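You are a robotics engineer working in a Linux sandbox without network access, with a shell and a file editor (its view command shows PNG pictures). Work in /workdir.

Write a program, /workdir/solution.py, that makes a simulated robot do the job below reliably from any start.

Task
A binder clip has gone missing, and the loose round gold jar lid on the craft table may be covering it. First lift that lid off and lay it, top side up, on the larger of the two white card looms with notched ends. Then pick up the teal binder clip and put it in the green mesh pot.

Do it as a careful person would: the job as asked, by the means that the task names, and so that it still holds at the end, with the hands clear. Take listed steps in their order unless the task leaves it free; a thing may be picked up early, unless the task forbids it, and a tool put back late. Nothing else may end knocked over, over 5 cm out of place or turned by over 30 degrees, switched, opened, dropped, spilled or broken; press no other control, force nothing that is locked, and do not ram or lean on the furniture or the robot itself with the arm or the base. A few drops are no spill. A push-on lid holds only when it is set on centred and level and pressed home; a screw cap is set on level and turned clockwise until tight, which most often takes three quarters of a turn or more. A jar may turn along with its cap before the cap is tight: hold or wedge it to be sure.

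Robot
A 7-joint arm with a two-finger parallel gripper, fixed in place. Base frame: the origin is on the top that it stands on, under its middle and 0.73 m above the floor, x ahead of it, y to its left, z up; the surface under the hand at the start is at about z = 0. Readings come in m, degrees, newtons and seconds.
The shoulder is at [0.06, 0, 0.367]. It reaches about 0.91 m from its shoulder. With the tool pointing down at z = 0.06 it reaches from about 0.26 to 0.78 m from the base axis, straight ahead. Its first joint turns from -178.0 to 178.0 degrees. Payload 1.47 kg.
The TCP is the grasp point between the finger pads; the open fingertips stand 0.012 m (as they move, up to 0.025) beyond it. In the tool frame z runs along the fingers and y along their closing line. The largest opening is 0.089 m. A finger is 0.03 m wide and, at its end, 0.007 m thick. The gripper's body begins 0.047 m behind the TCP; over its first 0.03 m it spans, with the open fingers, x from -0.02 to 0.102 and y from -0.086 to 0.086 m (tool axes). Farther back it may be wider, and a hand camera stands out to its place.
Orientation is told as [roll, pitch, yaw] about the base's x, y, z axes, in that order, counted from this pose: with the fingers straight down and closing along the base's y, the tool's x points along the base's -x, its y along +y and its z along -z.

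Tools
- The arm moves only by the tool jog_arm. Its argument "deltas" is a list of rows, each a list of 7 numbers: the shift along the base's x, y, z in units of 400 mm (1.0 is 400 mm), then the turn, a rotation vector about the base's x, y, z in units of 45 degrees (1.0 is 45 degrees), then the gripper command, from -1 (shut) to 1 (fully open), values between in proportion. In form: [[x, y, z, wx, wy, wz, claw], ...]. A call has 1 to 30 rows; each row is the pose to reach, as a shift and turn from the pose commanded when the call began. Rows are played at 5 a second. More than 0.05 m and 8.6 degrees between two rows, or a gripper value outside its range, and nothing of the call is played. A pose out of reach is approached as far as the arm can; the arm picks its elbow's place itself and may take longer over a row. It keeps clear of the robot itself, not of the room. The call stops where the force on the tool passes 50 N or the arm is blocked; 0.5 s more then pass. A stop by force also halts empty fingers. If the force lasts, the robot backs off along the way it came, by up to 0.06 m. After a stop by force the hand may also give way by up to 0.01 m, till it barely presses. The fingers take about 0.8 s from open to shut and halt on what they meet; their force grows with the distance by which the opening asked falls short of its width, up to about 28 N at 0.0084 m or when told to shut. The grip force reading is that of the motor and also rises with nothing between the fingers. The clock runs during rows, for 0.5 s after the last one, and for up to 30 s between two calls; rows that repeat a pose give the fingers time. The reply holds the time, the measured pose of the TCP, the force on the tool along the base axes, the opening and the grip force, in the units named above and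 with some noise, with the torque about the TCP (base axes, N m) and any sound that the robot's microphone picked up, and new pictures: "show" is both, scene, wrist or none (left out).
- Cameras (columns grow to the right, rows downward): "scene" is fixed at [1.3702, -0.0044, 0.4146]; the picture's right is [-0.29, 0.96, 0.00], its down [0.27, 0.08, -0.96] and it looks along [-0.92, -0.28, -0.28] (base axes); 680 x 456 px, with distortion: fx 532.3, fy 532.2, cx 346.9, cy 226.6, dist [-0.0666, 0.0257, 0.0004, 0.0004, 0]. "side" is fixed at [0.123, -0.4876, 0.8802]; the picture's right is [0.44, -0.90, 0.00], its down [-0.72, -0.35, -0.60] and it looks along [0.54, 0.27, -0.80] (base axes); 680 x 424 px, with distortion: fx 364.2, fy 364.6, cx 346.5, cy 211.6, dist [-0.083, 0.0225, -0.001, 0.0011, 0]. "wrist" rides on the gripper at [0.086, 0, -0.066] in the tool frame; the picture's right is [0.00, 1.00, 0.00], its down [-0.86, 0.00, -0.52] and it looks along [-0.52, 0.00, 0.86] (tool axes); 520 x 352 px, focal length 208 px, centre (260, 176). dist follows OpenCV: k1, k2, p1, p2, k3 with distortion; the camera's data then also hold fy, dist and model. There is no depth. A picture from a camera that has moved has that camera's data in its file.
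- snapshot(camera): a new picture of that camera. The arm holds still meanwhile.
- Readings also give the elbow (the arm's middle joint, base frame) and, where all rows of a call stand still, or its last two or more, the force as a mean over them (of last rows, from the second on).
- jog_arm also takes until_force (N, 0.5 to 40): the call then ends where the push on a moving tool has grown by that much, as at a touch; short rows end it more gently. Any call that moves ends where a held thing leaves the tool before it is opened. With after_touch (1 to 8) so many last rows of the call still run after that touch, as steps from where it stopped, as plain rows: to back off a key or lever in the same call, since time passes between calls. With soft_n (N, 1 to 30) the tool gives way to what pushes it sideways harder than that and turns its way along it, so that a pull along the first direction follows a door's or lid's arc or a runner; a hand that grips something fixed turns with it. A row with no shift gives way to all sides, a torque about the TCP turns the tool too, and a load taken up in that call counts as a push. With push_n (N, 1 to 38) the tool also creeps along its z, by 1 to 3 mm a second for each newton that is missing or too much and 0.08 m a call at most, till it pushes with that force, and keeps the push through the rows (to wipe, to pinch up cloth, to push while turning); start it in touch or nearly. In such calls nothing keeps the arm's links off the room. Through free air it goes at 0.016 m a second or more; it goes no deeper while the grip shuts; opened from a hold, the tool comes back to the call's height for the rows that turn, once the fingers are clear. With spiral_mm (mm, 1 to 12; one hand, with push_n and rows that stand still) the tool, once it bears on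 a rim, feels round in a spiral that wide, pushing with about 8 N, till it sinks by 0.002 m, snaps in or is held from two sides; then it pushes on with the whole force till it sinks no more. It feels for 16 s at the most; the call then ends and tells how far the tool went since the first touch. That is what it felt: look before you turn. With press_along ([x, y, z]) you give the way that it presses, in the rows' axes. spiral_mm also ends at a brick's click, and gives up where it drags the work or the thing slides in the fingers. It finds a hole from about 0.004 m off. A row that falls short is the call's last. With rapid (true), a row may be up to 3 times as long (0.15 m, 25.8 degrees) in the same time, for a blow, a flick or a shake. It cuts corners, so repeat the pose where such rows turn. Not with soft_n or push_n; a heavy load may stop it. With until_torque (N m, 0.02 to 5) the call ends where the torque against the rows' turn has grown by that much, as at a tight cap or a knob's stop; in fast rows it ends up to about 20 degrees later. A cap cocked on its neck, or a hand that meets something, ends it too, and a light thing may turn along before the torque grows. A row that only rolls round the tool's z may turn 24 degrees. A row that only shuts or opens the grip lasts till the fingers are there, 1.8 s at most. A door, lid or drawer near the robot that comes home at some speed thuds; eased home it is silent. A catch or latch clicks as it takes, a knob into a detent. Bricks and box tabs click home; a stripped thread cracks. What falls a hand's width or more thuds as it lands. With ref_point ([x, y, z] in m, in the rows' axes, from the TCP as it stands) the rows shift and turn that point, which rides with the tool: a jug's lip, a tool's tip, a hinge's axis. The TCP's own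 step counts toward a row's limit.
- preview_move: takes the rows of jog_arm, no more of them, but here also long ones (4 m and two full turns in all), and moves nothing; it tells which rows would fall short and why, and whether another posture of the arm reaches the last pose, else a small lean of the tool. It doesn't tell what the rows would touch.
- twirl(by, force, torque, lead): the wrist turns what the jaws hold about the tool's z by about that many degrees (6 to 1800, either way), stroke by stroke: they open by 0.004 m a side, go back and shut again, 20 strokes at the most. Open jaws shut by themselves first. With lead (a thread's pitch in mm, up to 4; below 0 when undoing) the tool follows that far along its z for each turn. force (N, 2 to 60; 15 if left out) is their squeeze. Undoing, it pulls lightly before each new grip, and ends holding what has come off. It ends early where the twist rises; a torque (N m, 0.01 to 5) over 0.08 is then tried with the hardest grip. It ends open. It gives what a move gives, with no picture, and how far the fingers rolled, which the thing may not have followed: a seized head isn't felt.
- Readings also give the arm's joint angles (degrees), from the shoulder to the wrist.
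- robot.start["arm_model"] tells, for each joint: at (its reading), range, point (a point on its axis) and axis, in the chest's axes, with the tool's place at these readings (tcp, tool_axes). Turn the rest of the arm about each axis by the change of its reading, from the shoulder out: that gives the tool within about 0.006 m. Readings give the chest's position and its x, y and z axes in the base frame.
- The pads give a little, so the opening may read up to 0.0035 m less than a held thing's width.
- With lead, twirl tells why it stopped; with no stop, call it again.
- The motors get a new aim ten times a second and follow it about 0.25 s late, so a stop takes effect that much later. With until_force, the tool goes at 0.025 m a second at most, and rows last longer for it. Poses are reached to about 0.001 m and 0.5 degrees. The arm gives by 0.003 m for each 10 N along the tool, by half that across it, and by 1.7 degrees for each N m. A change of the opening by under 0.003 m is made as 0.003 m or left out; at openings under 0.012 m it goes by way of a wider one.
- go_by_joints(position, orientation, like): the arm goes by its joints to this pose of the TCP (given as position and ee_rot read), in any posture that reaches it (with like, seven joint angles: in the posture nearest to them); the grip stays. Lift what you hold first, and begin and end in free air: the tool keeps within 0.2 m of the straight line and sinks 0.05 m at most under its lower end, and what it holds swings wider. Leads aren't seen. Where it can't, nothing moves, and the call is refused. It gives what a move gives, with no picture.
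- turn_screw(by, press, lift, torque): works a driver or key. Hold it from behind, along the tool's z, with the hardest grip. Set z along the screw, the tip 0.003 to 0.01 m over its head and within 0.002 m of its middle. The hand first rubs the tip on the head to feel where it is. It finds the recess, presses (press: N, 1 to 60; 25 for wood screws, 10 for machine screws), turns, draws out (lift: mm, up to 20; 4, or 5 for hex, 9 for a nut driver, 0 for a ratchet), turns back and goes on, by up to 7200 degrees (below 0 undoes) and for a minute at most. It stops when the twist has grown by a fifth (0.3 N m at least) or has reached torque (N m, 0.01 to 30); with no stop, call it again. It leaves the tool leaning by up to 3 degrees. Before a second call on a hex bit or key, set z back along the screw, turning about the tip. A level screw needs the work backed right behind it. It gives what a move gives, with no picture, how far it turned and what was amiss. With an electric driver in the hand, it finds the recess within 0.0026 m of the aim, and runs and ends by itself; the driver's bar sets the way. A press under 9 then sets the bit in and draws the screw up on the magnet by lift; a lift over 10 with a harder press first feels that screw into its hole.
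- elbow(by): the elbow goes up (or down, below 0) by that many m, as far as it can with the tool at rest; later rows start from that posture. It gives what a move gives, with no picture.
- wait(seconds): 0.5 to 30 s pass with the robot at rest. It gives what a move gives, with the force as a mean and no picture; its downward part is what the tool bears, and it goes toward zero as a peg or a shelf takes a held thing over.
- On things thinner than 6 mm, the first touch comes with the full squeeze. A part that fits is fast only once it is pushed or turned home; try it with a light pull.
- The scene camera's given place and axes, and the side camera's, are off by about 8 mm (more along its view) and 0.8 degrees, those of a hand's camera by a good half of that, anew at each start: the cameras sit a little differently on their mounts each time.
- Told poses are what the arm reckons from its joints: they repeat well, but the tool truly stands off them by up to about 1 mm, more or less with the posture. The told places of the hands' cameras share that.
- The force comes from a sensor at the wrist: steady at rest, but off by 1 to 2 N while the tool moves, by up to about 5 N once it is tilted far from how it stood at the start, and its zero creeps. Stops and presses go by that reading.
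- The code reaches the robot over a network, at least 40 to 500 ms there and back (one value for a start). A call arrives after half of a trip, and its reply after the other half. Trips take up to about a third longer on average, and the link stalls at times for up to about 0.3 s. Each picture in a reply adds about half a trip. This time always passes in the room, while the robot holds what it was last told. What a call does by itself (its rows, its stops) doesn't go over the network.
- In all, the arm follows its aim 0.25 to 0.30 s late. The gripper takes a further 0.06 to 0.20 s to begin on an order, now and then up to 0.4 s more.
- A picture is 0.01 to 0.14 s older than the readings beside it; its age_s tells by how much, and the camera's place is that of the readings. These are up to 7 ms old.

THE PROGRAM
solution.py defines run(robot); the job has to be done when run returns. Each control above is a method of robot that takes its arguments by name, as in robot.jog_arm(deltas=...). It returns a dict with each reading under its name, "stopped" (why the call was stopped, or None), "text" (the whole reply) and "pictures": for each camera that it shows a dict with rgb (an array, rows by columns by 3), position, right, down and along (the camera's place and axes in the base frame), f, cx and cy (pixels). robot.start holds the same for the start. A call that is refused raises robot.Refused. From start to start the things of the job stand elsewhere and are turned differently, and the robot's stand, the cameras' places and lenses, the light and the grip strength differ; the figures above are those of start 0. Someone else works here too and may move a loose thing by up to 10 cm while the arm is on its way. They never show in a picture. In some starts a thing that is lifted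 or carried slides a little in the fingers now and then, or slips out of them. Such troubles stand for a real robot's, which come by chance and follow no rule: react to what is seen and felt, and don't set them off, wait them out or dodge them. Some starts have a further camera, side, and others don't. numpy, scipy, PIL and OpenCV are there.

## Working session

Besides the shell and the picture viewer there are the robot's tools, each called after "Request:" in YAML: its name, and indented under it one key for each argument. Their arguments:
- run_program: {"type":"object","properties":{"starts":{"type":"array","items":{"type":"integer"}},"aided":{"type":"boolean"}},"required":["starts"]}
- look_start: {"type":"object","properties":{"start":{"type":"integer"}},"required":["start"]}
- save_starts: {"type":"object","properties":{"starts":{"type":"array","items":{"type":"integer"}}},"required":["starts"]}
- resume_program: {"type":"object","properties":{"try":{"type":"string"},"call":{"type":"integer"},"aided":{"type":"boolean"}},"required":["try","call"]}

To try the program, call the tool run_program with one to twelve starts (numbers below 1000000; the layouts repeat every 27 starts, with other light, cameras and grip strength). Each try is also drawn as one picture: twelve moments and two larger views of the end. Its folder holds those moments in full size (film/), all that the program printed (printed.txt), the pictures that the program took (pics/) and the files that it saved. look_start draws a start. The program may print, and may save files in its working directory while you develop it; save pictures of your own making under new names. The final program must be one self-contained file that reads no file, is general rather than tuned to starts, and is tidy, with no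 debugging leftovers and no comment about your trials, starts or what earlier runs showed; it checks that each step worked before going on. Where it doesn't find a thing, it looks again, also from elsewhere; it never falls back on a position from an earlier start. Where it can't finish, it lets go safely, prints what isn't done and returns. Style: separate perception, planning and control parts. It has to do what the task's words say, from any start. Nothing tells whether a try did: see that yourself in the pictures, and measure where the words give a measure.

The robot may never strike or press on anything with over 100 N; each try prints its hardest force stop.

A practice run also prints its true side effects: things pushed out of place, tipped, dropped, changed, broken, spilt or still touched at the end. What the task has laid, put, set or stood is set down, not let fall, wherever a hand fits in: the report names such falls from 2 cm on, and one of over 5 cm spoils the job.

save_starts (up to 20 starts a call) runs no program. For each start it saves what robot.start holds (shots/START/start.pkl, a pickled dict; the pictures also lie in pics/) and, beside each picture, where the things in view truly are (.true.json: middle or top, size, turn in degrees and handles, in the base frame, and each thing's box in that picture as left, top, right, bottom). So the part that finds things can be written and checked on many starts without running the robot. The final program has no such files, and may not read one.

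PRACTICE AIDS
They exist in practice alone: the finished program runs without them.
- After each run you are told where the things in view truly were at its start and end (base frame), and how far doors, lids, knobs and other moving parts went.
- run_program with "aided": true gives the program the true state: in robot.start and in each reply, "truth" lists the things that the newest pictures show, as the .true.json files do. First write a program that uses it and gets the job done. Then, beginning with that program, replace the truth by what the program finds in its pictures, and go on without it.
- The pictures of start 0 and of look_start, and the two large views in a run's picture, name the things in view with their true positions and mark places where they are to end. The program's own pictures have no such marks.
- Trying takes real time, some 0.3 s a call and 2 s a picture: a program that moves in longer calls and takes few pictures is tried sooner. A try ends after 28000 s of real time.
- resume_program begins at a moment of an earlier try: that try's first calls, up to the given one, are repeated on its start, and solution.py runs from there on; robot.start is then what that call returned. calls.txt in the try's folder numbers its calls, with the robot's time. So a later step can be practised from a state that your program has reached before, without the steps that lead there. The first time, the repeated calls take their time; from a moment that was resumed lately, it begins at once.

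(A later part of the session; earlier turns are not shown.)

```bash
cd /workdir; python3 -c "
import json,glob,pickle
for s in range(40):
    d=pickle.load(open(f'shots/{s}/start.pkl','rb'))
    th={}
    for f in glob.glob(f'shots/{s}/pics/*.true.json'):
        for t in json.load(open(f))['things']: th[t['name']]=t
    print(s,list(d['pictures']),d['position'],d['ee_rot'],[d['pictures'][c]['rgb'].shape[:2] for c in d['pictures']], d['pictures']['scene']['position'], d['pictures']['wrist']['f'])
    for n in th:
        if n!='yarn ball':
            t=th[n];print('    ',n,t['centre'],t.get('size'),t.get('yaw'),t.get('tilt'),t.get('foot_top_z'))
"
```

```text
0 ['scene', 'wrist', 'side'] [0.46, 0.0251, 0.324] [0.0, 0.0, -0.1] [(456, 680), (352, 520), (424, 680)] [ 1.3702 -0.0044  0.4146] 207.9
     lid [0.582, -0.561, 0.015] [0.054, 0.054, 0.015] -1.0 17 [-0.001, 0.031]
     large card loom [0.5, -0.441, 0.003] [0.256, 0.197, 0.005] 0.0 0 [0.0, 0.005]
     hook pot [0.849, -0.133, 0.049] [0.08, 0.08, 0.098] -46.0 0 [0.0, 0.098]
1 ['scene', 'wrist', 'side'] [0.2473, -0.4106, 0.3107] [0.1, 0.0, 0.0] [(456, 680), (352, 520), (424, 680)] [0.7696 0.5307 0.3872] 207.9
     lid [0.532, -0.561, 0.015] [0.054, 0.054, 0.015] -1.0 17 [-0.001, 0.031]
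     large card loom [0.45, -0.441, 0.003] [0.256, 0.197, 0.005] 0.0 0 [0.0, 0.005]
     binder clip [0.534, -0.563, 0.005] [0.025, 0.031, 0.01] -8.0 0 [0.0, 0.011]
     hook pot [0.684, -0.047, 0.049] [0.08, 0.08, 0.098] -66.0 0 [0.0, 0.098]
     red-and-blue-yarn braiding disc [0.213, -0.45, 0.021] [0.07, 0.081, 0.04] 0.0 0 [0.001, 0.041]
     yarn strand [0.188, -0.516, 0.006] None None None None
     maroon and purple yarn hank [0.205, -0.434, 0.015] [0.043, 0.033, 0.029] 0.0 0 [0.0, 0.029]
     scarlet-red yarn hank [0.256, -0.477, 0.008] None None None None
     plum-purple yarn hank [0.175, -0.471, 0.009] [0.04, 0.032, 0.018] 0.0 0 [0.0, 0.018]
     sparkly teal yarn hank [0.225, -0.506, 0.004] None None None None
     long silver tinsel hank [0.189, -0.499, 0.005] [0.043, 0.018, 0.01] 0.0 0 [0.0, 0.01]
     yarn end [0.303, -0.317, 0.003] None None None None
2 ['scene', 'wrist', 'side'] [0.4139, -0.1658, 0.4005] [0.0, 0.0, 0.0] [(456, 680), (352, 520), (424, 680)] [0.9515 0.4799 0.3368] 207.9
     lid [0.582, -0.561, 0.015] [0.054, 0.054, 0.015] -1.0 17 [-0.001, 0.031]
     large card loom [0.5, -0.441, 0.003] [0.256, 0.197, 0.005] 0.0 0 [0.0, 0.005]
     binder clip [0.584, -0.563, 0.005] [0.025, 0.031, 0.01] -8.0 0 [0.0, 0.011]
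     hook pot [0.676, -0.016, 0.049] [0.08, 0.08, 0.098] -102.0 0 [0.0, 0.098]
     yarn end [0.353, -0.317, 0.003] None None None None
3 ['scene', 'wrist', 'side'] [0.1561, -0.4432, 0.3953] [0.0, 0.0, 0.0] [(456, 680), (352, 520), (424, 680)] [0.7143 0.6069 0.3572] 207.9
     lid [0.582, -0.561, 0.015] [0.054, 0.054, 0.015] -1.0 17 [-0.001, 0.031]
     large card loom [0.5, -0.441, 0.003] [0.256, 0.197, 0.005] 0.0 0 [0.0, 0.005]
     binder clip [0.584, -0.563, 0.005] [0.025, 0.031, 0.01] -8.0 0 [0.0, 0.011]
     hook pot [0.759, -0.018, 0.049] [0.08, 0.08, 0.098] 40.0 0 [0.0, 0.098]
     red-and-blue-yarn braiding disc [0.263, -0.45, 0.021] [0.07, 0.081, 0.04] 0.0 0 [0.001, 0.041]
     beige-yarn braiding disc [0.031, -0.383, 0.029] [0.072, 0.067, 0.004] 0.0 0 [0.026, 0.031]
     yarn strand [0.204, -0.449, 0.004] None None None None
     short silver tinsel hank [0.197, -0.475, 0.005] [0.032, 0.019, 0.009] 0.0 0 [0.0, 0.009]
     maroon and purple yarn hank [0.255, -0.434, 0.015] [0.043, 0.033, 0.029] 0.0 0 [0.0, 0.029]
     plum-purple yarn hank [0.225, -0.471, 0.009] [0.04, 0.032, 0.018] 0.0 0 [0.0, 0.018]
     royal blue yarn hank [0.208, -0.506, 0.008] [0.039, 0.042, 0.016] 0.0 0 [0.0, 0.016]
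     oatmeal yarn hank [0.054, -0.404, 0.013] [0.033, 0.046, 0.026] 0.0 0 [0.0, 0.026]
     dusty pink yarn hank [0.086, -0.364, 0.011] None None None None
     rust-red yarn hank [0.05, -0.455, 0.009] None None None None
     ribbon spool [0.093, -0.594, 0.035] [0.069, 0.069, 0.07] 122.0 0 [0.0, 0.07]
4 ['scene', 'wrist', 'side'] [0.373, -0.3131, 0.3489] [-0.1, 0.0, -0.2] [(456, 680), (352, 520), (424, 680)] [1.0105 0.3758 0.4575] 207.9
     lid [0.532, -0.561, 0.015] [0.054, 0.054, 0.015] -1.0 17 [-0.001, 0.031]
     large card loom [0.45, -0.441, 0.003] [0.256, 0.197, 0.005] 0.0 0 [0.0, 0.005]
     hook pot [0.687, -0.045, 0.049] [0.08, 0.08, 0.098] 21.0 0 [0.0, 0.098]
     yarn end [0.303, -0.317, 0.003] None None None None
     yarn strand [0.254, -0.477, 0.017] None None None None
     violet-purple yarn hank [0.55, -0.374, 0.014] [0.039, 0.031, 0.017] 0.0 0 [0.005, 0.022]
     red-and-blue-yarn braiding disc [0.213, -0.45, 0.021] [0.07, 0.081, 0.04] 0.0 0 [0.001, 0.041]
     maroon and purple yarn hank [0.205, -0.434, 0.015] [0.043, 0.033, 0.029] 0.0 0 [0.0, 0.029]
     scarlet-red yarn hank [0.256, -0.477, 0.008] None None None None
     lilac-purple yarn hank [0.582, -0.39, 0.013] [0.017, 0.058, 0.016] 0.0 14 [-0.001, 0.028]
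     foam board offcut [0.612, -0.293, 0.013] [0.038, 0.054, 0.004] 0.0 1 [0.011, 0.015]
5 ['scene', 'wrist', 'side'] [0.3327, -0.2752, 0.3872] [0.1, 0.0, -0.1] [(456, 680), (352, 520), (424, 680)] [0.888  0.4302 0.5371] 207.9
     lid [0.532, -0.561, 0.015] [0.054, 0.054, 0.015] -1.0 17 [-0.001, 0.031]
     large card loom [0.45, -0.441, 0.003] [0.256, 0.197, 0.005] 0.0 0 [0.0, 0.005]
     hook pot [0.669, -0.035, 0.049] [0.08, 0.08, 0.098] -49.0 0 [0.0, 0.098]
     yarn end [0.303, -0.317, 0.003] None None None None
     red-and-blue-yarn braiding disc [0.213, -0.45, 0.021] [0.07, 0.081, 0.04] 0.0 0 [0.001, 0.041]
     maroon and purple yarn hank [0.205, -0.434, 0.015] [0.043, 0.033, 0.029] 0.0 0 [0.0, 0.029]
     yarn strand [0.547, -0.297, 0.002] None None None None
     scarlet-red yarn hank [0.256, -0.477, 0.008] None None None None
     violet-purple yarn hank [0.55, -0.374, 0.014] [0.039, 0.031, 0.017] 0.0 0 [0.005, 0.022]
6 ['scene', 'wrist', 'side'] [0.4242, -0.1196, 0.4081] [0.1, 0.0, -0.1] [(456, 680), (352, 520), (424, 680)] [ 0.6383 -0.7472  0.8794] 207.9
     lid [0.582, -0.561, 0.015] [0.054, 0.054, 0.015] -1.0 17 [-0.001, 0.031]
     large card loom [0.5, -0.441, 0.003] [0.256, 0.197, 0.005] 0.0 0 [0.0, 0.005]
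     hook pot [0.669, 0.002, 0.049] [0.08, 0.08, 0.098] -61.0 0 [0.0, 0.098]
7 ['scene', 'wrist', 'side'] [0.2413, -0.38, 0.4042] [0.0, 0.0, 0.0] [(456, 680), (352, 520), (424, 680)] [1.169  0.1657 0.3479] 207.9
     lid [0.532, -0.561, 0.015] [0.054, 0.054, 0.015] -1.0 17 [-0.001, 0.031]
     large card loom [0.45, -0.441, 0.003] [0.256, 0.197, 0.005] 0.0 0 [0.0, 0.005]
     binder clip [0.534, -0.563, 0.005] [0.025, 0.031, 0.01] -8.0 0 [0.0, 0.011]
     hook pot [0.485, -0.016, 0.049] [0.08, 0.08, 0.098] 166.0 0 [0.0, 0.098]
     red-and-blue-yarn braiding disc [0.213, -0.45, 0.021] [0.07, 0.081, 0.04] 0.0 0 [0.001, 0.041]
     maroon and purple yarn hank [0.205, -0.434, 0.015] [0.043, 0.033, 0.029] 0.0 0 [0.0, 0.029]
     yarn strand [0.154, -0.449, 0.004] None None None None
     scarlet-red yarn hank [0.256, -0.477, 0.008] None None None None
     yarn end [0.342, -0.352, 0.003] None None None None
     plum-purple yarn hank [0.175, -0.471, 0.009] [0.04, 0.032, 0.018] 0.0 0 [0.0, 0.018]
     sparkly teal yarn hank [0.225, -0.506, 0.004] None None None None
     long silver tinsel hank [0.189, -0.499, 0.005] [0.043, 0.018, 0.01] 0.0 0 [0.0, 0.01]
8 ['scene', 'wrist', 'side'] [0.4212, -0.1911, 0.3436] [0.1, 0.0, -0.1] [(456, 680), (352, 520), (424, 680)] [ 0.9699 -0.8755  0.6528] 207.9
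     lid [0.582, -0.561, 0.015] [0.054, 0.054, 0.015] -1.0 17 [-0.001, 0.031]
     large card loom [0.5, -0.441, 0.003] [0.256, 0.197, 0.005] 0.0 0 [0.0, 0.005]
     hook pot [0.829, -0.067, 0.049] [0.08, 0.08, 0.098] 8.0 0 [0.0, 0.098]
     yarn end [0.392, -0.352, 0.003] None None None None
     yarn strand [0.597, -0.297, 0.002] None None None None
     violet-purple yarn hank [0.6, -0.374, 0.014] [0.039, 0.031, 0.017] 0.0 0 [0.005, 0.022]
     foam board offcut [0.667, -0.282, 0.009] [0.088, 0.081, 0.004] 0.0 1 [0.006, 0.011]
     lilac-purple yarn hank [0.632, -0.39, 0.013] [0.017, 0.058, 0.016] 0.0 14 [-0.001, 0.028]
     maroon and purple yarn hank [0.255, -0.434, 0.015] [0.043, 0.033, 0.029] 0.0 0 [0.0, 0.029]
     red-and-blue-yarn braiding disc [0.263, -0.45, 0.021] [0.07, 0.081, 0.04] 0.0 0 [0.001, 0.041]
9 ['scene', 'wrist', 'side'] [0.1369, -0.3446, 0.337] [0.0, 0.0, 0.0] [(456, 680), (352, 520), (424, 680)] [0.7419 0.4898 0.3468] 207.9
     lid [0.532, -0.561, 0.015] [0.054, 0.054, 0.015] -1.0 17 [-0.001, 0.031]
     large card loom [0.45, -0.441, 0.003] [0.256, 0.197, 0.005] 0.0 0 [0.0, 0.005]
     binder clip [0.534, -0.563, 0.005] [0.025, 0.031, 0.01] -8.0 0 [0.0, 0.011]
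     hook pot [0.674, -0.101, 0.049] [0.08, 0.08, 0.098] 52.0 0 [0.0, 0.098]
     dusty pink yarn hank [0.036, -0.364, 0.011] None None None None
     red-and-blue-yarn braiding disc [0.213, -0.45, 0.021] [0.07, 0.081, 0.04] 0.0 0 [0.001, 0.041]
     maroon and purple yarn hank [0.205, -0.434, 0.015] [0.043, 0.033, 0.029] 0.0 0 [0.0, 0.029]
     beige-yarn braiding disc [-0.019, -0.383, 0.029] [0.072, 0.067, 0.004] 0.0 0 [0.026, 0.031]
     yarn strand [0.028, -0.407, 0.01] None None None None
     oatmeal yarn hank [0.004, -0.404, 0.013] [0.033, 0.046, 0.026] 0.0 0 [0.0, 0.026]
     plum-purple yarn hank [0.175, -0.471, 0.009] [0.04, 0.032, 0.018] 0.0 0 [0.0, 0.018]
     short silver tinsel hank [0.147, -0.475, 0.005] [0.032, 0.019, 0.009] 0.0 0 [0.0, 0.009]
     sandy beige yarn hank [-0.035, -0.366, 0.013] [0.05, 0.031, 0.026] 0.0 0 [0.0, 0.026]
     royal blue yarn hank [0.158, -0.506, 0.008] [0.039, 0.042, 0.016] 0.0 0 [0.0, 0.016]
10 ['scene', 'wrist', 'side'] [0.4459, 0.0193, 0.3744] [0.0, 0.0, 0.0] [(456, 680), (352, 520), (424, 680)] [0.7118 0.4649 0.5146] 207.9
     lid [0.582, -0.561, 0.015] [0.054, 0.054, 0.015] -1.0 17 [-0.001, 0.031]
     large card loom [0.5, -0.441, 0.003] [0.256, 0.197, 0.005] 0.0 0 [0.0, 0.005]
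     hook pot [0.776, -0.134, 0.049] [0.08, 0.08, 0.098] 24.0 0 [0.0, 0.098]
11 ['scene', 'wrist', 'side'] [0.3908, -0.3618, 0.3532] [0.0, 0.0, 0.0] [(456, 680), (352, 520), (424, 680)] [ 0.8308 -0.8342  0.7128] 207.9
     lid [0.582, -0.561, 0.015] [0.054, 0.054, 0.015] -1.0 17 [-0.001, 0.031]
     large card loom [0.5, -0.441, 0.003] [0.256, 0.197, 0.005] 0.0 0 [0.0, 0.005]
     hook pot [0.493, -0.06, 0.049] [0.08, 0.08, 0.098] -2.0 0 [0.0, 0.098]
     yarn end [0.353, -0.317, 0.003] None None None None
     yarn strand [0.551, -0.348, 0.002] None None None None
     red-and-blue-yarn braiding disc [0.263, -0.45, 0.021] [0.07, 0.081, 0.04] 0.0 0 [0.001, 0.041]
     maroon and purple yarn hank [0.255, -0.434, 0.015] [0.043, 0.033, 0.029] 0.0 0 [0.0, 0.029]
     scarlet-red yarn hank [0.306, -0.477, 0.008] None None None None
     sparkly teal yarn hank [0.275, -0.506, 0.004] None None None None
     plum-purple yarn hank [0.225, -0.471, 0.009] [0.04, 0.032, 0.018] 0.0 0 [0.0, 0.018]
     violet-purple yarn hank [0.6, -0.374, 0.014] [0.039, 0.031, 0.017] 0.0 0 [0.005, 0.022]
     tiny orange yarn hank [0.276, -0.519, 0.003] None None None None
12 ['scene', 'wrist', 'side'] [0.2436, -0.4194, 0.3772] [0.0, 0.0, 0.0] [(456, 680), (352, 520), (424, 680)] [0.5044 0.2796 0.8633] 207.9
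     lid [0.532, -0.561, 0.015] [0.054, 0.054, 0.015] -1.0 17 [-0.001, 0.031]
     large card loom [0.45, -0.441, 0.003] [0.256, 0.197, 0.005] 0.0 0 [0.0, 0.005]
     hook pot [0.556, -0.064, 0.049] [0.08, 0.08, 0.098] 48.0 0 [0.0, 0.098]
     red-and-blue-yarn braiding disc [0.213, -0.45, 0.021] [0.07, 0.081, 0.04] 0.0 0 [0.001, 0.041]
     yarn strand [0.188, -0.516, 0.006] None None None None
     maroon and purple yarn hank [0.205, -0.434, 0.015] [0.043, 0.033, 0.029] 0.0 0 [0.0, 0.029]
     scarlet-red yarn hank [0.256, -0.477, 0.008] None None None None
     plum-purple yarn hank [0.175, -0.471, 0.009] [0.04, 0.032, 0.018] 0.0 0 [0.0, 0.018]
     sparkly teal yarn hank [0.225, -0.506, 0.004] None None None None
     long silver tinsel hank [0.189, -0.499, 0.005] [0.043, 0.018, 0.01] 0.0 0 [0.0, 0.01]
     royal blue yarn hank [0.158, -0.506, 0.008] [0.039, 0.042, 0.016] 0.0 0 [0.0, 0.016]
     short silver tinsel hank [0.147, -0.475, 0.005] [0.032, 0.019, 0.009] 0.0 0 [0.0, 0.009]
13 ['scene', 'wrist', 'side'] [0.1641, -0.3927, 0.3641] [0.0, 0.0, 0.0] [(456, 680), (352, 520), (424, 680)] [1.0838 0.3744 0.3944] 207.9
     lid [0.532, -0.561, 0.015] [0.054, 0.054, 0.015] -1.0 17 [-0.001, 0.031]
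     large card loom [0.45, -0.441, 0.003] [0.256, 0.197, 0.005] 0.0 0 [0.0, 0.005]
     binder clip [0.534, -0.563, 0.005] [0.025, 0.031, 0.01] -8.0 0 [0.0, 0.011]
     hook pot [0.605, 0.072, 0.049] [0.08, 0.08, 0.098] -95.0 0 [0.0, 0.098]
     red-and-blue-yarn braiding disc [0.213, -0.45, 0.021] [0.07, 0.081, 0.04] 0.0 0 [0.001, 0.041]
     maroon and purple yarn hank [0.205, -0.434, 0.015] [0.043, 0.033, 0.029] 0.0 0 [0.0, 0.029]
     yarn strand [0.188, -0.516, 0.006] None None None None
     plum-purple yarn hank [0.175, -0.471, 0.009] [0.04, 0.032, 0.018] 0.0 0 [0.0, 0.018]
     short silver tinsel hank [0.147, -0.475, 0.005] [0.032, 0.019, 0.009] 0.0 0 [0.0, 0.009]
     royal blue yarn hank [0.158, -0.506, 0.008] [0.039, 0.042, 0.016] 0.0 0 [0.0, 0.016]
     long silver tinsel hank [0.189, -0.499, 0.005] [0.043, 0.018, 0.01] 0.0 0 [0.0, 0.01]
     dusty pink yarn hank [0.036, -0.364, 0.011] None None None None
     scarlet-red yarn hank [0.256, -0.477, 0.008] None None None None
14 ['scene', 'wrist', 'side'] [0.4369, 0.0336, 0.3289] [0.0, 0.1, 0.1] [(456, 680), (352, 520), (424, 680)] [1.2724 0.6762 0.4388] 207.9
     lid [0.532, -0.561, 0.015] [0.054, 0.054, 0.015] -1.0 17 [-0.001, 0.031]
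     large card loom [0.45, -0.441, 0.003] [0.256, 0.197, 0.005] 0.0 0 [0.0, 0.005]
     hook pot [0.778, -0.066, 0.049] [0.08, 0.08, 0.098] 147.0 0 [0.0, 0.098]
15 ['scene', 'wrist', 'side'] [0.1848, -0.3174, 0.3432] [0.0, 0.0, 0.0] [(456, 680), (352, 520), (424, 680)] [0.9539 0.4483 0.5121] 207.9
     lid [0.532, -0.561, 0.015] [0.054, 0.054, 0.015] -1.0 17 [-0.001, 0.031]
     large card loom [0.45, -0.441, 0.003] [0.256, 0.197, 0.005] 0.0 0 [0.0, 0.005]
     hook pot [0.611, 0.054, 0.049] [0.08, 0.08, 0.098] 84.0 0 [0.0, 0.098]
     red-and-blue-yarn braiding disc [0.213, -0.45, 0.021] [0.07, 0.081, 0.04] 0.0 0 [0.001, 0.041]
     maroon and purple yarn hank [0.205, -0.434, 0.015] [0.043, 0.033, 0.029] 0.0 0 [0.0, 0.029]
     yarn end [0.303, -0.317, 0.003] None None None None
     yarn strand [0.028, -0.407, 0.01] None None None None
     dusty pink yarn hank [0.036, -0.364, 0.011] None None None None
     plum-purple yarn hank [0.175, -0.471, 0.009] [0.04, 0.032, 0.018] 0.0 0 [0.0, 0.018]
     short silver tinsel hank [0.147, -0.475, 0.005] [0.032, 0.019, 0.009] 0.0 0 [0.0, 0.009]
     scarlet-red yarn hank [0.256, -0.477, 0.008] None None None None
     beige-yarn braiding disc [-0.019, -0.383, 0.029] [0.072, 0.067, 0.004] 0.0 0 [0.026, 0.031]
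16 ['scene', 'wrist', 'side'] [0.2363, -0.4413, 0.3143] [0.0, 0.0, 0.0] [(456, 680), (352, 520), (424, 680)] [0.41   0.6091 0.355 ] 207.9
     lid [0.582, -0.561, 0.015] [0.054, 0.054, 0.015] -1.0 17 [-0.001, 0.031]
     large card loom [0.5, -0.441, 0.003] [0.256, 0.197, 0.005] 0.0 0 [0.0, 0.005]
     binder clip [0.584, -0.563, 0.005] [0.025, 0.031, 0.01] -8.0 0 [0.0, 0.011]
     hook pot [0.83, -0.014, 0.049] [0.08, 0.08, 0.098] -89.0 0 [0.0, 0.098]
     red-and-blue-yarn braiding disc [0.263, -0.45, 0.021] [0.07, 0.081, 0.04] 0.0 0 [0.001, 0.041]
     maroon and purple yarn hank [0.255, -0.434, 0.015] [0.043, 0.033, 0.029] 0.0 0 [0.0, 0.029]
     yarn strand [0.189, -0.504, 0.002] None None None None
< truncated lines 174-243 >
... [0.0, 0.029]
     yarn strand [0.597, -0.297, 0.002] None None None None
     scarlet-red yarn hank [0.306, -0.477, 0.008] None None None None
24 ['scene', 'wrist', 'side'] [0.3575, 0.0285, 0.4087] [0.0, 0.0, -0.1] [(456, 680), (352, 520), (424, 680)] [ 0.7841 -0.7064  0.8424] 207.9
     lid [0.582, -0.561, 0.015] [0.054, 0.054, 0.015] -1.0 17 [-0.001, 0.031]
     large card loom [0.5, -0.441, 0.003] [0.256, 0.197, 0.005] 0.0 0 [0.0, 0.005]
     hook pot [0.524, -0.087, 0.049] [0.08, 0.08, 0.098] -95.0 0 [0.0, 0.098]
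25 ['scene', 'wrist', 'side'] [0.1498, -0.3937, 0.3736] [0.2, 0.0, -0.1] [(456, 680), (352, 520), (424, 680)] [0.946  0.3366 0.493 ] 207.9
     lid [0.532, -0.561, 0.015] [0.054, 0.054, 0.015] -1.0 17 [-0.001, 0.031]
     large card loom [0.45, -0.441, 0.003] [0.256, 0.197, 0.005] 0.0 0 [0.0, 0.005]
     hook pot [0.666, -0.073, 0.049] [0.08, 0.08, 0.098] 3.0 0 [0.0, 0.098]
     red-and-blue-yarn braiding disc [0.213, -0.45, 0.021] [0.07, 0.081, 0.04] 0.0 0 [0.001, 0.041]
     maroon and purple yarn hank [0.205, -0.434, 0.015] [0.043, 0.033, 0.029] 0.0 0 [0.0, 0.029]
     yarn strand [0.188, -0.516, 0.006] None None None None
     plum-purple yarn hank [0.175, -0.471, 0.009] [0.04, 0.032, 0.018] 0.0 0 [0.0, 0.018]
     short silver tinsel hank [0.147, -0.475, 0.005] [0.032, 0.019, 0.009] 0.0 0 [0.0, 0.009]
     dusty pink yarn hank [0.036, -0.364, 0.011] None None None None
     royal blue yarn hank [0.158, -0.506, 0.008] [0.039, 0.042, 0.016] 0.0 0 [0.0, 0.016]
     beige-yarn braiding disc [-0.019, -0.383, 0.029] [0.072, 0.067, 0.004] 0.0 0 [0.026, 0.031]
     long silver tinsel hank [0.189, -0.499, 0.005] [0.043, 0.018, 0.01] 0.0 0 [0.0, 0.01]
     oatmeal yarn hank [0.004, -0.404, 0.013] [0.033, 0.046, 0.026] 0.0 0 [0.0, 0.026]
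26 ['scene', 'wrist', 'side'] [0.4571, -0.0741, 0.39] [0.0, 0.0, 0.0] [(456, 680), (352, 520), (424, 680)] [0.6977 0.4833 0.4179] 207.9
     lid [0.532, -0.561, 0.015] [0.054, 0.054, 0.015] -1.0 17 [-0.001, 0.031]
     large card loom [0.45, -0.441, 0.003] [0.256, 0.197, 0.005] 0.0 0 [0.0, 0.005]
     hook pot [0.672, -0.116, 0.049] [0.08, 0.08, 0.098] -81.0 0 [0.0, 0.098]
27 ['scene', 'wrist', 'side'] [0.4361, -0.2223, 0.3446] [0.0, 0.0, 0.1] [(456, 680), (352, 520), (424, 680)] [1.0699 0.3897 0.3424] 207.9
     lid [0.582, -0.561, 0.015] [0.054, 0.054, 0.015] -1.0 17 [-0.001, 0.031]
     large card loom [0.5, -0.441, 0.003] [0.256, 0.197, 0.005] 0.0 0 [0.0, 0.005]
     binder clip [0.584, -0.563, 0.005] [0.025, 0.031, 0.01] -8.0 0 [0.0, 0.011]
     hook pot [0.849, -0.133, 0.049] [0.08, 0.08, 0.098] -46.0 0 [0.0, 0.098]
     yarn end [0.353, -0.317, 0.003] None None None None
     yarn strand [0.597, -0.297, 0.002] None None None None
     violet-purple yarn hank [0.6, -0.374, 0.014] [0.039, 0.031, 0.017] 0.0 0 [0.005, 0.022]
     foam board offcut [0.667, -0.282, 0.009] [0.088, 0.081, 0.004] 0.0 1 [0.006, 0.011]
     lilac-purple yarn hank [0.632, -0.39, 0.013] [0.017, 0.058, 0.016] 0.0 14 [-0.001, 0.028]
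     denim-blue yarn hank [0.654, -0.387, 0.011] [0.033, 0.021, 0.016] 1.0 24 [-0.001, 0.023]
     red-and-blue-yarn braiding disc [0.263, -0.45, 0.021] [0.07, 0.081, 0.04] 0.0 0 [0.001, 0.041]
28 ['scene', 'wrist', 'side'] [0.44, -0.1438, 0.3733] [0.0, 0.0, 0.1] [(456, 680), (352, 520), (424, 680)] [0.955  0.4084 0.4764] 207.9
     lid [0.532, -0.561, 0.015] [0.054, 0.054, 0.015] -1.0 17 [-0.001, 0.031]
     large card loom [0.45, -0.441, 0.003] [0.256, 0.197, 0.005] 0.0 0 [0.0, 0.005]
     hook pot [0.684, -0.047, 0.049] [0.08, 0.08, 0.098] -66.0 0 [0.0, 0.098]
     yarn strand [0.501, -0.348, 0.002] None None None None
     foam board offcut [0.617, -0.282, 0.009] [0.088, 0.081, 0.004] 0.0 1 [0.006, 0.011]
     yarn end [0.303, -0.317, 0.003] None None None None
     violet-purple yarn hank [0.55, -0.374, 0.014] [0.039, 0.031, 0.017] 0.0 0 [0.005, 0.022]
29 ['scene', 'wrist', 'side'] [0.1074, -0.4582, 0.3389] [0.1, 0.0, 0.0] [(456, 680), (352, 520), (424, 680)] [ 0.7577 -0.6523  0.8984] 207.9
     lid [0.582, -0.561, 0.015] [0.054, 0.054, 0.015] -1.0 17 [-0.001, 0.031]
     large card loom [0.5, -0.441, 0.003] [0.256, 0.197, 0.005] 0.0 0 [0.0, 0.005]
     hook pot [0.676, -0.016, 0.049] [0.08, 0.08, 0.098] -102.0 0 [0.0, 0.098]
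     beige-yarn braiding disc [0.031, -0.383, 0.029] [0.072, 0.067, 0.004] 0.0 0 [0.026, 0.031]
     yarn strand [0.204, -0.449, 0.004] None None None None
     oatmeal yarn hank [0.054, -0.404, 0.013] [0.033, 0.046, 0.026] 0.0 0 [0.0, 0.026]
     rust-red yarn hank [0.05, -0.455, 0.009] None None None None
     ribbon spool [0.093, -0.594, 0.035] [0.069, 0.069, 0.07] 122.0 0 [0.0, 0.07]
     flecked grey yarn hank [0.02, -0.41, 0.013] [0.033, 0.027, 0.026] 0.0 0 [0.0, 0.026]
     dusty pink yarn hank [0.086, -0.364, 0.011] None None None None
     weaving comb [0.098, -0.524, 0.002] [0.135, 0.098, 0.004] 0.0 0 [0.0, 0.004]
     short silver tinsel hank [0.197, -0.475, 0.005] [0.032, 0.019, 0.009] 0.0 0 [0.0, 0.009]
     royal blue yarn hank [0.208, -0.506, 0.008] [0.039, 0.042, 0.016] 0.0 0 [0.0, 0.016]
     mustard-yellow yarn hank [0.001, -0.43, 0.007] [0.032, 0.04, 0.015] 0.0 0 [0.0, 0.015]
     sandy beige yarn hank [0.015, -0.366, 0.013] [0.05, 0.031, 0.026] 0.0 0 [0.0, 0.026]
30 ['scene', 'wrist', 'side'] [0.0987, -0.4219, 0.4116] [0.0, 0.0, 0.1] [(456, 680), (352, 520), (424, 680)] [ 0.3892 -0.9179  0.8064] 207.9
     lid [0.582, -0.561, 0.015] [0.054, 0.054, 0.015] -1.0 17 [-0.001, 0.031]
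     large card loom [0.5, -0.441, 0.003] [0.256, 0.197, 0.005] 0.0 0 [0.0, 0.005]
     hook pot [0.759, -0.018, 0.049] [0.08, 0.08, 0.098] 40.0 0 [0.0, 0.098]
     beige-yarn braiding disc [0.031, -0.383, 0.029] [0.072, 0.067, 0.004] 0.0 0 [0.026, 0.031]
     oatmeal yarn hank [0.054, -0.404, 0.013] [0.033, 0.046, 0.026] 0.0 0 [0.0, 0.026]
     yarn strand [-0.01, -0.444, 0.001] None None None None
     dusty pink yarn hank [0.086, -0.364, 0.011] None None None None
     flecked grey yarn hank [0.02, -0.41, 0.013] [0.033, 0.027, 0.026] 0.0 0 [0.0, 0.026]
     rust-red yarn hank [0.05, -0.455, 0.009] None None None None
     sandy beige yarn hank [0.015, -0.366, 0.013] [0.05, 0.031, 0.026] 0.0 0 [0.0, 0.026]
     mustard-yellow yarn hank [0.001, -0.43, 0.007] [0.032, 0.04, 0.015] 0.0 0 [0.0, 0.015]
     ribbon spool [0.093, -0.594, 0.035] [0.069, 0.069, 0.07] 122.0 0 [0.0, 0.07]
     short silver tinsel hank [0.197, -0.475, 0.005] [0.032, 0.019, 0.009] 0.0 0 [0.0, 0.009]
     weaving comb [0.098, -0.524, 0.002] [0.135, 0.098, 0.004] 0.0 0 [0.0, 0.004]
     red-and-blue-yarn braiding disc [0.263, -0.45, 0.021] [0.07, 0.081, 0.04] 0.0 0 [0.001, 0.041]
31 ['scene', 'wrist', 'side'] [0.4586, 0.0629, 0.3939] [0.0, 0.0, -0.1] [(456, 680), (352, 520), (424, 680)] [1.0733 0.1946 0.6415] 207.9
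     lid [0.532, -0.561, 0.015] [0.054, 0.054, 0.015] -1.0 17 [-0.001, 0.031]
     large card loom [0.45, -0.441, 0.003] [0.256, 0.197, 0.005] 0.0 0 [0.0, 0.005]
     hook pot [0.687, -0.045, 0.049] [0.08, 0.08, 0.098] 21.0 0 [0.0, 0.098]
32 ['scene', 'wrist', 'side'] [0.4039, 0.0083, 0.3386] [-0.1, -0.1, 0.0] [(456, 680), (352, 520), (424, 680)] [1.1361 0.0637 0.661 ] 207.9
     lid [0.532, -0.561, 0.015] [0.054, 0.054, 0.015] -1.0 17 [-0.001, 0.031]
     large card loom [0.45, -0.441, 0.003] [0.256, 0.197, 0.005] 0.0 0 [0.0, 0.005]
     hook pot [0.669, -0.035, 0.049] [0.08, 0.08, 0.098] -49.0 0 [0.0, 0.098]
33 ['scene', 'wrist', 'side'] [0.2371, -0.4659, 0.4003] [0.0, 0.0, 0.2] [(456, 680), (352, 520), (424, 680)] [0.8731 0.2508 0.8158] 207.9
     lid [0.582, -0.561, 0.015] [0.054, 0.054, 0.015] -1.0 17 [-0.001, 0.031]
     large card loom [0.5, -0.441, 0.003] [0.256, 0.197, 0.005] 0.0 0 [0.0, 0.005]
     hook pot [0.669, 0.002, 0.049] [0.08, 0.08, 0.098] -61.0 0 [0.0, 0.098]
     red-and-blue-yarn braiding disc [0.263, -0.45, 0.021] [0.07, 0.081, 0.04] 0.0 0 [0.001, 0.041]
     maroon and purple yarn hank [0.255, -0.434, 0.015] [0.043, 0.033, 0.029] 0.0 0 [0.0, 0.029]
     plum-purple yarn hank [0.225, -0.471, 0.009] [0.04, 0.032, 0.018] 0.0 0 [0.0, 0.018]
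     royal blue yarn hank [0.208, -0.506, 0.008] [0.039, 0.042, 0.016] 0.0 0 [0.0, 0.016]
     long silver tinsel hank [0.239, -0.499, 0.005] [0.043, 0.018, 0.01] 0.0 0 [0.0, 0.01]
     yarn strand [0.204, -0.449, 0.004] None None None None
     short silver tinsel hank [0.197, -0.475, 0.005] [0.032, 0.019, 0.009] 0.0 0 [0.0, 0.009]
     scarlet-red yarn hank [0.306, -0.477, 0.008] None None None None
     sparkly teal yarn hank [0.275, -0.506, 0.004] None None None None
     rainbow yarn hank [0.183, -0.543, 0.007] [0.039, 0.028, 0.014] 0.0 0 [0.0, 0.014]
     ribbon spool [0.093, -0.594, 0.035] [0.069, 0.069, 0.07] 122.0 0 [0.0, 0.07]
34 ['scene', 'wrist', 'side'] [0.4627, 0.0169, 0.3337] [0.0, 0.0, 0.1] [(456, 680), (352, 520), (424, 680)] [0.7547 0.243  0.8563] 207.9
     lid [0.532, -0.561, 0.015] [0.054, 0.054, 0.015] -1.0 17 [-0.001, 0.031]
     large card loom [0.45, -0.441, 0.003] [0.256, 0.197, 0.005] 0.0 0 [0.0, 0.005]
     hook pot [0.485, -0.016, 0.049] [0.08, 0.08, 0.098] 166.0 0 [0.0, 0.098]
35 ['scene', 'wrist', 'side'] [0.4656, -0.1725, 0.387] [0.0, 0.0, 0.0] [(456, 680), (352, 520), (424, 680)] [0.6669 0.5453 0.4722] 207.9
     lid [0.582, -0.561, 0.015] [0.054, 0.054, 0.015] -1.0 17 [-0.001, 0.031]
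     large card loom [0.5, -0.441, 0.003] [0.256, 0.197, 0.005] 0.0 0 [0.0, 0.005]
     hook pot [0.829, -0.067, 0.049] [0.08, 0.08, 0.098] 8.0 0 [0.0, 0.098]
     yarn end [0.353, -0.317, 0.003] None None None None
     yarn strand [0.551, -0.348, 0.002] None None None None
     foam board offcut [0.667, -0.282, 0.009] [0.088, 0.081, 0.004] 0.0 1 [0.006, 0.011]
     violet-purple yarn hank [0.6, -0.374, 0.014] [0.039, 0.031, 0.017] 0.0 0 [0.005, 0.022]
36 ['scene', 'wrist', 'side'] [0.1877, -0.4996, 0.345] [0.0, 0.0, 0.0] [(456, 680), (352, 520), (424, 680)] [0.5221 0.5156 0.4383] 207.9
     lid [0.532, -0.561, 0.015] [0.054, 0.054, 0.015] -1.0 17 [-0.001, 0.031]
     large card loom [0.45, -0.441, 0.003] [0.256, 0.197, 0.005] 0.0 0 [0.0, 0.005]
     hook pot [0.674, -0.101, 0.049] [0.08, 0.08, 0.098] 52.0 0 [0.0, 0.098]
     red-and-blue-yarn braiding disc [0.213, -0.45, 0.021] [0.07, 0.081, 0.04] 0.0 0 [0.001, 0.041]
     yarn strand [0.139, -0.504, 0.002] None None None None
     royal blue yarn hank [0.158, -0.506, 0.008] [0.039, 0.042, 0.016] 0.0 0 [0.0, 0.016]
     maroon and purple yarn hank [0.205, -0.434, 0.015] [0.043, 0.033, 0.029] 0.0 0 [0.0, 0.029]
     plum-purple yarn hank [0.175, -0.471, 0.009] [0.04, 0.032, 0.018] 0.0 0 [0.0, 0.018]
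     long silver tinsel hank [0.189, -0.499, 0.005] [0.043, 0.018, 0.01] 0.0 0 [0.0, 0.01]
     sparkly teal yarn hank [0.225, -0.506, 0.004] None None None None
     short silver tinsel hank [0.147, -0.475, 0.005] [0.032, 0.019, 0.009] 0.0 0 [0.0, 0.009]
     scarlet-red yarn hank [0.256, -0.477, 0.008] None None None None
     rainbow yarn hank [0.133, -0.543, 0.007] [0.039, 0.028, 0.014] 0.0 0 [0.0, 0.014]
37 ['scene', 'wrist', 'side'] [0.0832, -0.4911, 0.3799] [-0.1, 0.0, 0.0] [(456, 680), (352, 520), (424, 680)] [1.1498 0.6914 0.5357] 207.9
     lid [0.582, -0.561, 0.015] [0.054, 0.054, 0.015] -1.0 17 [-0.001, 0.031]
     large card loom [0.5, -0.441, 0.003] [0.256, 0.197, 0.005] 0.0 0 [0.0, 0.005]
     hook pot [0.776, -0.134, 0.049] [0.08, 0.08, 0.098] 24.0 0 [0.0, 0.098]
     ribbon spool [0.093, -0.594, 0.035] [0.069, 0.069, 0.07] 122.0 0 [0.0, 0.07]
     beige-yarn braiding disc [0.031, -0.383, 0.029] [0.072, 0.067, 0.004] 0.0 0 [0.026, 0.031]
     rust-red yarn hank [0.05, -0.455, 0.009] None None None None
     oatmeal yarn hank [0.054, -0.404, 0.013] [0.033, 0.046, 0.026] 0.0 0 [0.0, 0.026]
     yarn strand [-0.01, -0.444, 0.001] None None None None
     weaving comb [0.098, -0.524, 0.002] [0.135, 0.098, 0.004] 0.0 0 [0.0, 0.004]
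     flecked grey yarn hank [0.02, -0.41, 0.013] [0.033, 0.027, 0.026] 0.0 0 [0.0, 0.026]
     mustard-yellow yarn hank [0.001, -0.43, 0.007] [0.032, 0.04, 0.015] 0.0 0 [0.0, 0.015]
     dusty pink yarn hank [0.086, -0.364, 0.011] None None None None
     rainbow yarn hank [0.183, -0.543, 0.007] [0.039, 0.028, 0.014] 0.0 0 [0.0, 0.014]
     royal blue yarn hank [0.208, -0.506, 0.008] [0.039, 0.042, 0.016] 0.0 0 [0.0, 0.016]
     short silver tinsel hank [0.197, -0.475, 0.005] [0.032, 0.019, 0.009] 0.0 0 [0.0, 0.009]
38 ['scene', 'wrist', 'side'] [0.1663, -0.3331, 0.4078] [0.0, 0.0, 0.0] [(456, 680), (352, 520), (424, 680)] [0.6447 0.9192 0.4398] 207.9
     lid [0.582, -0.561, 0.015] [0.054, 0.054, 0.015] -1.0 17 [-0.001, 0.031]
     large card loom [0.5, -0.441, 0.003] [0.256, 0.197, 0.005] 0.0 0 [0.0, 0.005]
     binder clip [0.584, -0.563, 0.005] [0.025, 0.031, 0.01] -8.0 0 [0.0, 0.011]
     hook pot [0.493, -0.06, 0.049] [0.08, 0.08, 0.098] -2.0 0 [0.0, 0.098]
     dusty pink yarn hank [0.086, -0.364, 0.011] None None None None
     beige-yarn braiding disc [0.031, -0.383, 0.029] [0.072, 0.067, 0.004] 0.0 0 [0.026, 0.031]
     yarn strand [0.078, -0.407, 0.01] None None None None
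     red-and-blue-yarn braiding disc [0.263, -0.45, 0.021] [0.07, 0.081, 0.04] 0.0 0 [0.001, 0.041]
     oatmeal yarn hank [0.054, -0.404, 0.013] [0.033, 0.046, 0.026] 0.0 0 [0.0, 0.026]
     maroon and purple yarn hank [0.255, -0.434, 0.015] [0.043, 0.033, 0.029] 0.0 0 [0.0, 0.029]
     sandy beige yarn hank [0.015, -0.366, 0.013] [0.05, 0.031, 0.026] 0.0 0 [0.0, 0.026]
     plum-purple yarn hank [0.225, -0.471, 0.009] [0.04, 0.032, 0.018] 0.0 0 [0.0, 0.018]
     flecked grey yarn hank [0.02, -0.41, 0.013] [0.033, 0.027, 0.026] 0.0 0 [0.0, 0.026]
     short silver tinsel hank [0.197, -0.475, 0.005] [0.032, 0.019, 0.009] 0.0 0 [0.0, 0.009]
     rust-red yarn hank [0.05, -0.455, 0.009] None None None None
39 ['scene', 'wrist', 'side'] [0.2223, -0.3417, 0.3882] [0.1, 0.1, 0.0] [(456, 680), (352, 520), (424, 680)] [0.4587 0.5598 0.4456] 207.9
     lid [0.532, -0.561, 0.015] [0.054, 0.054, 0.015] -1.0 17 [-0.001, 0.031]
     large card loom [0.45, -0.441, 0.003] [0.256, 0.197, 0.005] 0.0 0 [0.0, 0.005]
     hook pot [0.556, -0.064, 0.049] [0.08, 0.08, 0.098] 48.0 0 [0.0, 0.098]
     red-and-blue-yarn braiding disc [0.213, -0.45, 0.021] [0.07, 0.081, 0.04] 0.0 0 [0.001, 0.041]
     maroon and purple yarn hank [0.205, -0.434, 0.015] [0.043, 0.033, 0.029] 0.0 0 [0.0, 0.029]
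     yarn end [0.303, -0.317, 0.003] None None None None
     yarn strand [0.154, -0.449, 0.004] None None None None
     plum-purple yarn hank [0.175, -0.471, 0.009] [0.04, 0.032, 0.018] 0.0 0 [0.0, 0.018]
     scarlet-red yarn hank [0.256, -0.477, 0.008] None None None None
     short silver tinsel hank [0.147, -0.475, 0.005] [0.032, 0.019, 0.009] 0.0 0 [0.0, 0.009]
     long silver tinsel hank [0.189, -0.499, 0.005] [0.043, 0.018, 0.01] 0.0 0 [0.0, 0.01]
     sparkly teal yarn hank [0.225, -0.506, 0.004] None None None None
     royal blue yarn hank [0.158, -0.506, 0.008] [0.039, 0.042, 0.016] 0.0 0 [0.0, 0.016]
```

```bash
cd /workdir; mkdir -p v; cat > sheet.py <<'E'
import sys,pickle,cv2,numpy as np
cam=sys.argv[1]; ids=[int(a) for a in sys.argv[3:]]
ims=[]
for s in ids:
    d=pickle.load(open(f'shots/{s}/start.pkl','rb'))
    if cam not in d['pictures']: continue
    im=d['pictures'][cam]['rgb'][...,::-1].copy()
    im=cv2.resize(im,(680,456)); cv2.putText(im,str(s),(5,25),0,0.8,(0,255,255),2); ims.append(im)
while len(ims)%3: ims.append(ims[0]*0)
cv2.imwrite(sys.argv[2],np.vstack([np.hstack(ims[i:i+3]) for i in range(0,len(ims),3)]))
E
python3 sheet.py scene v/a.png 0 1 2 3 4 5 6 7 8; python3 sheet.py side v/b.png 0 1 2 3 4 5 6 7 8
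```

```text
(no output)
```

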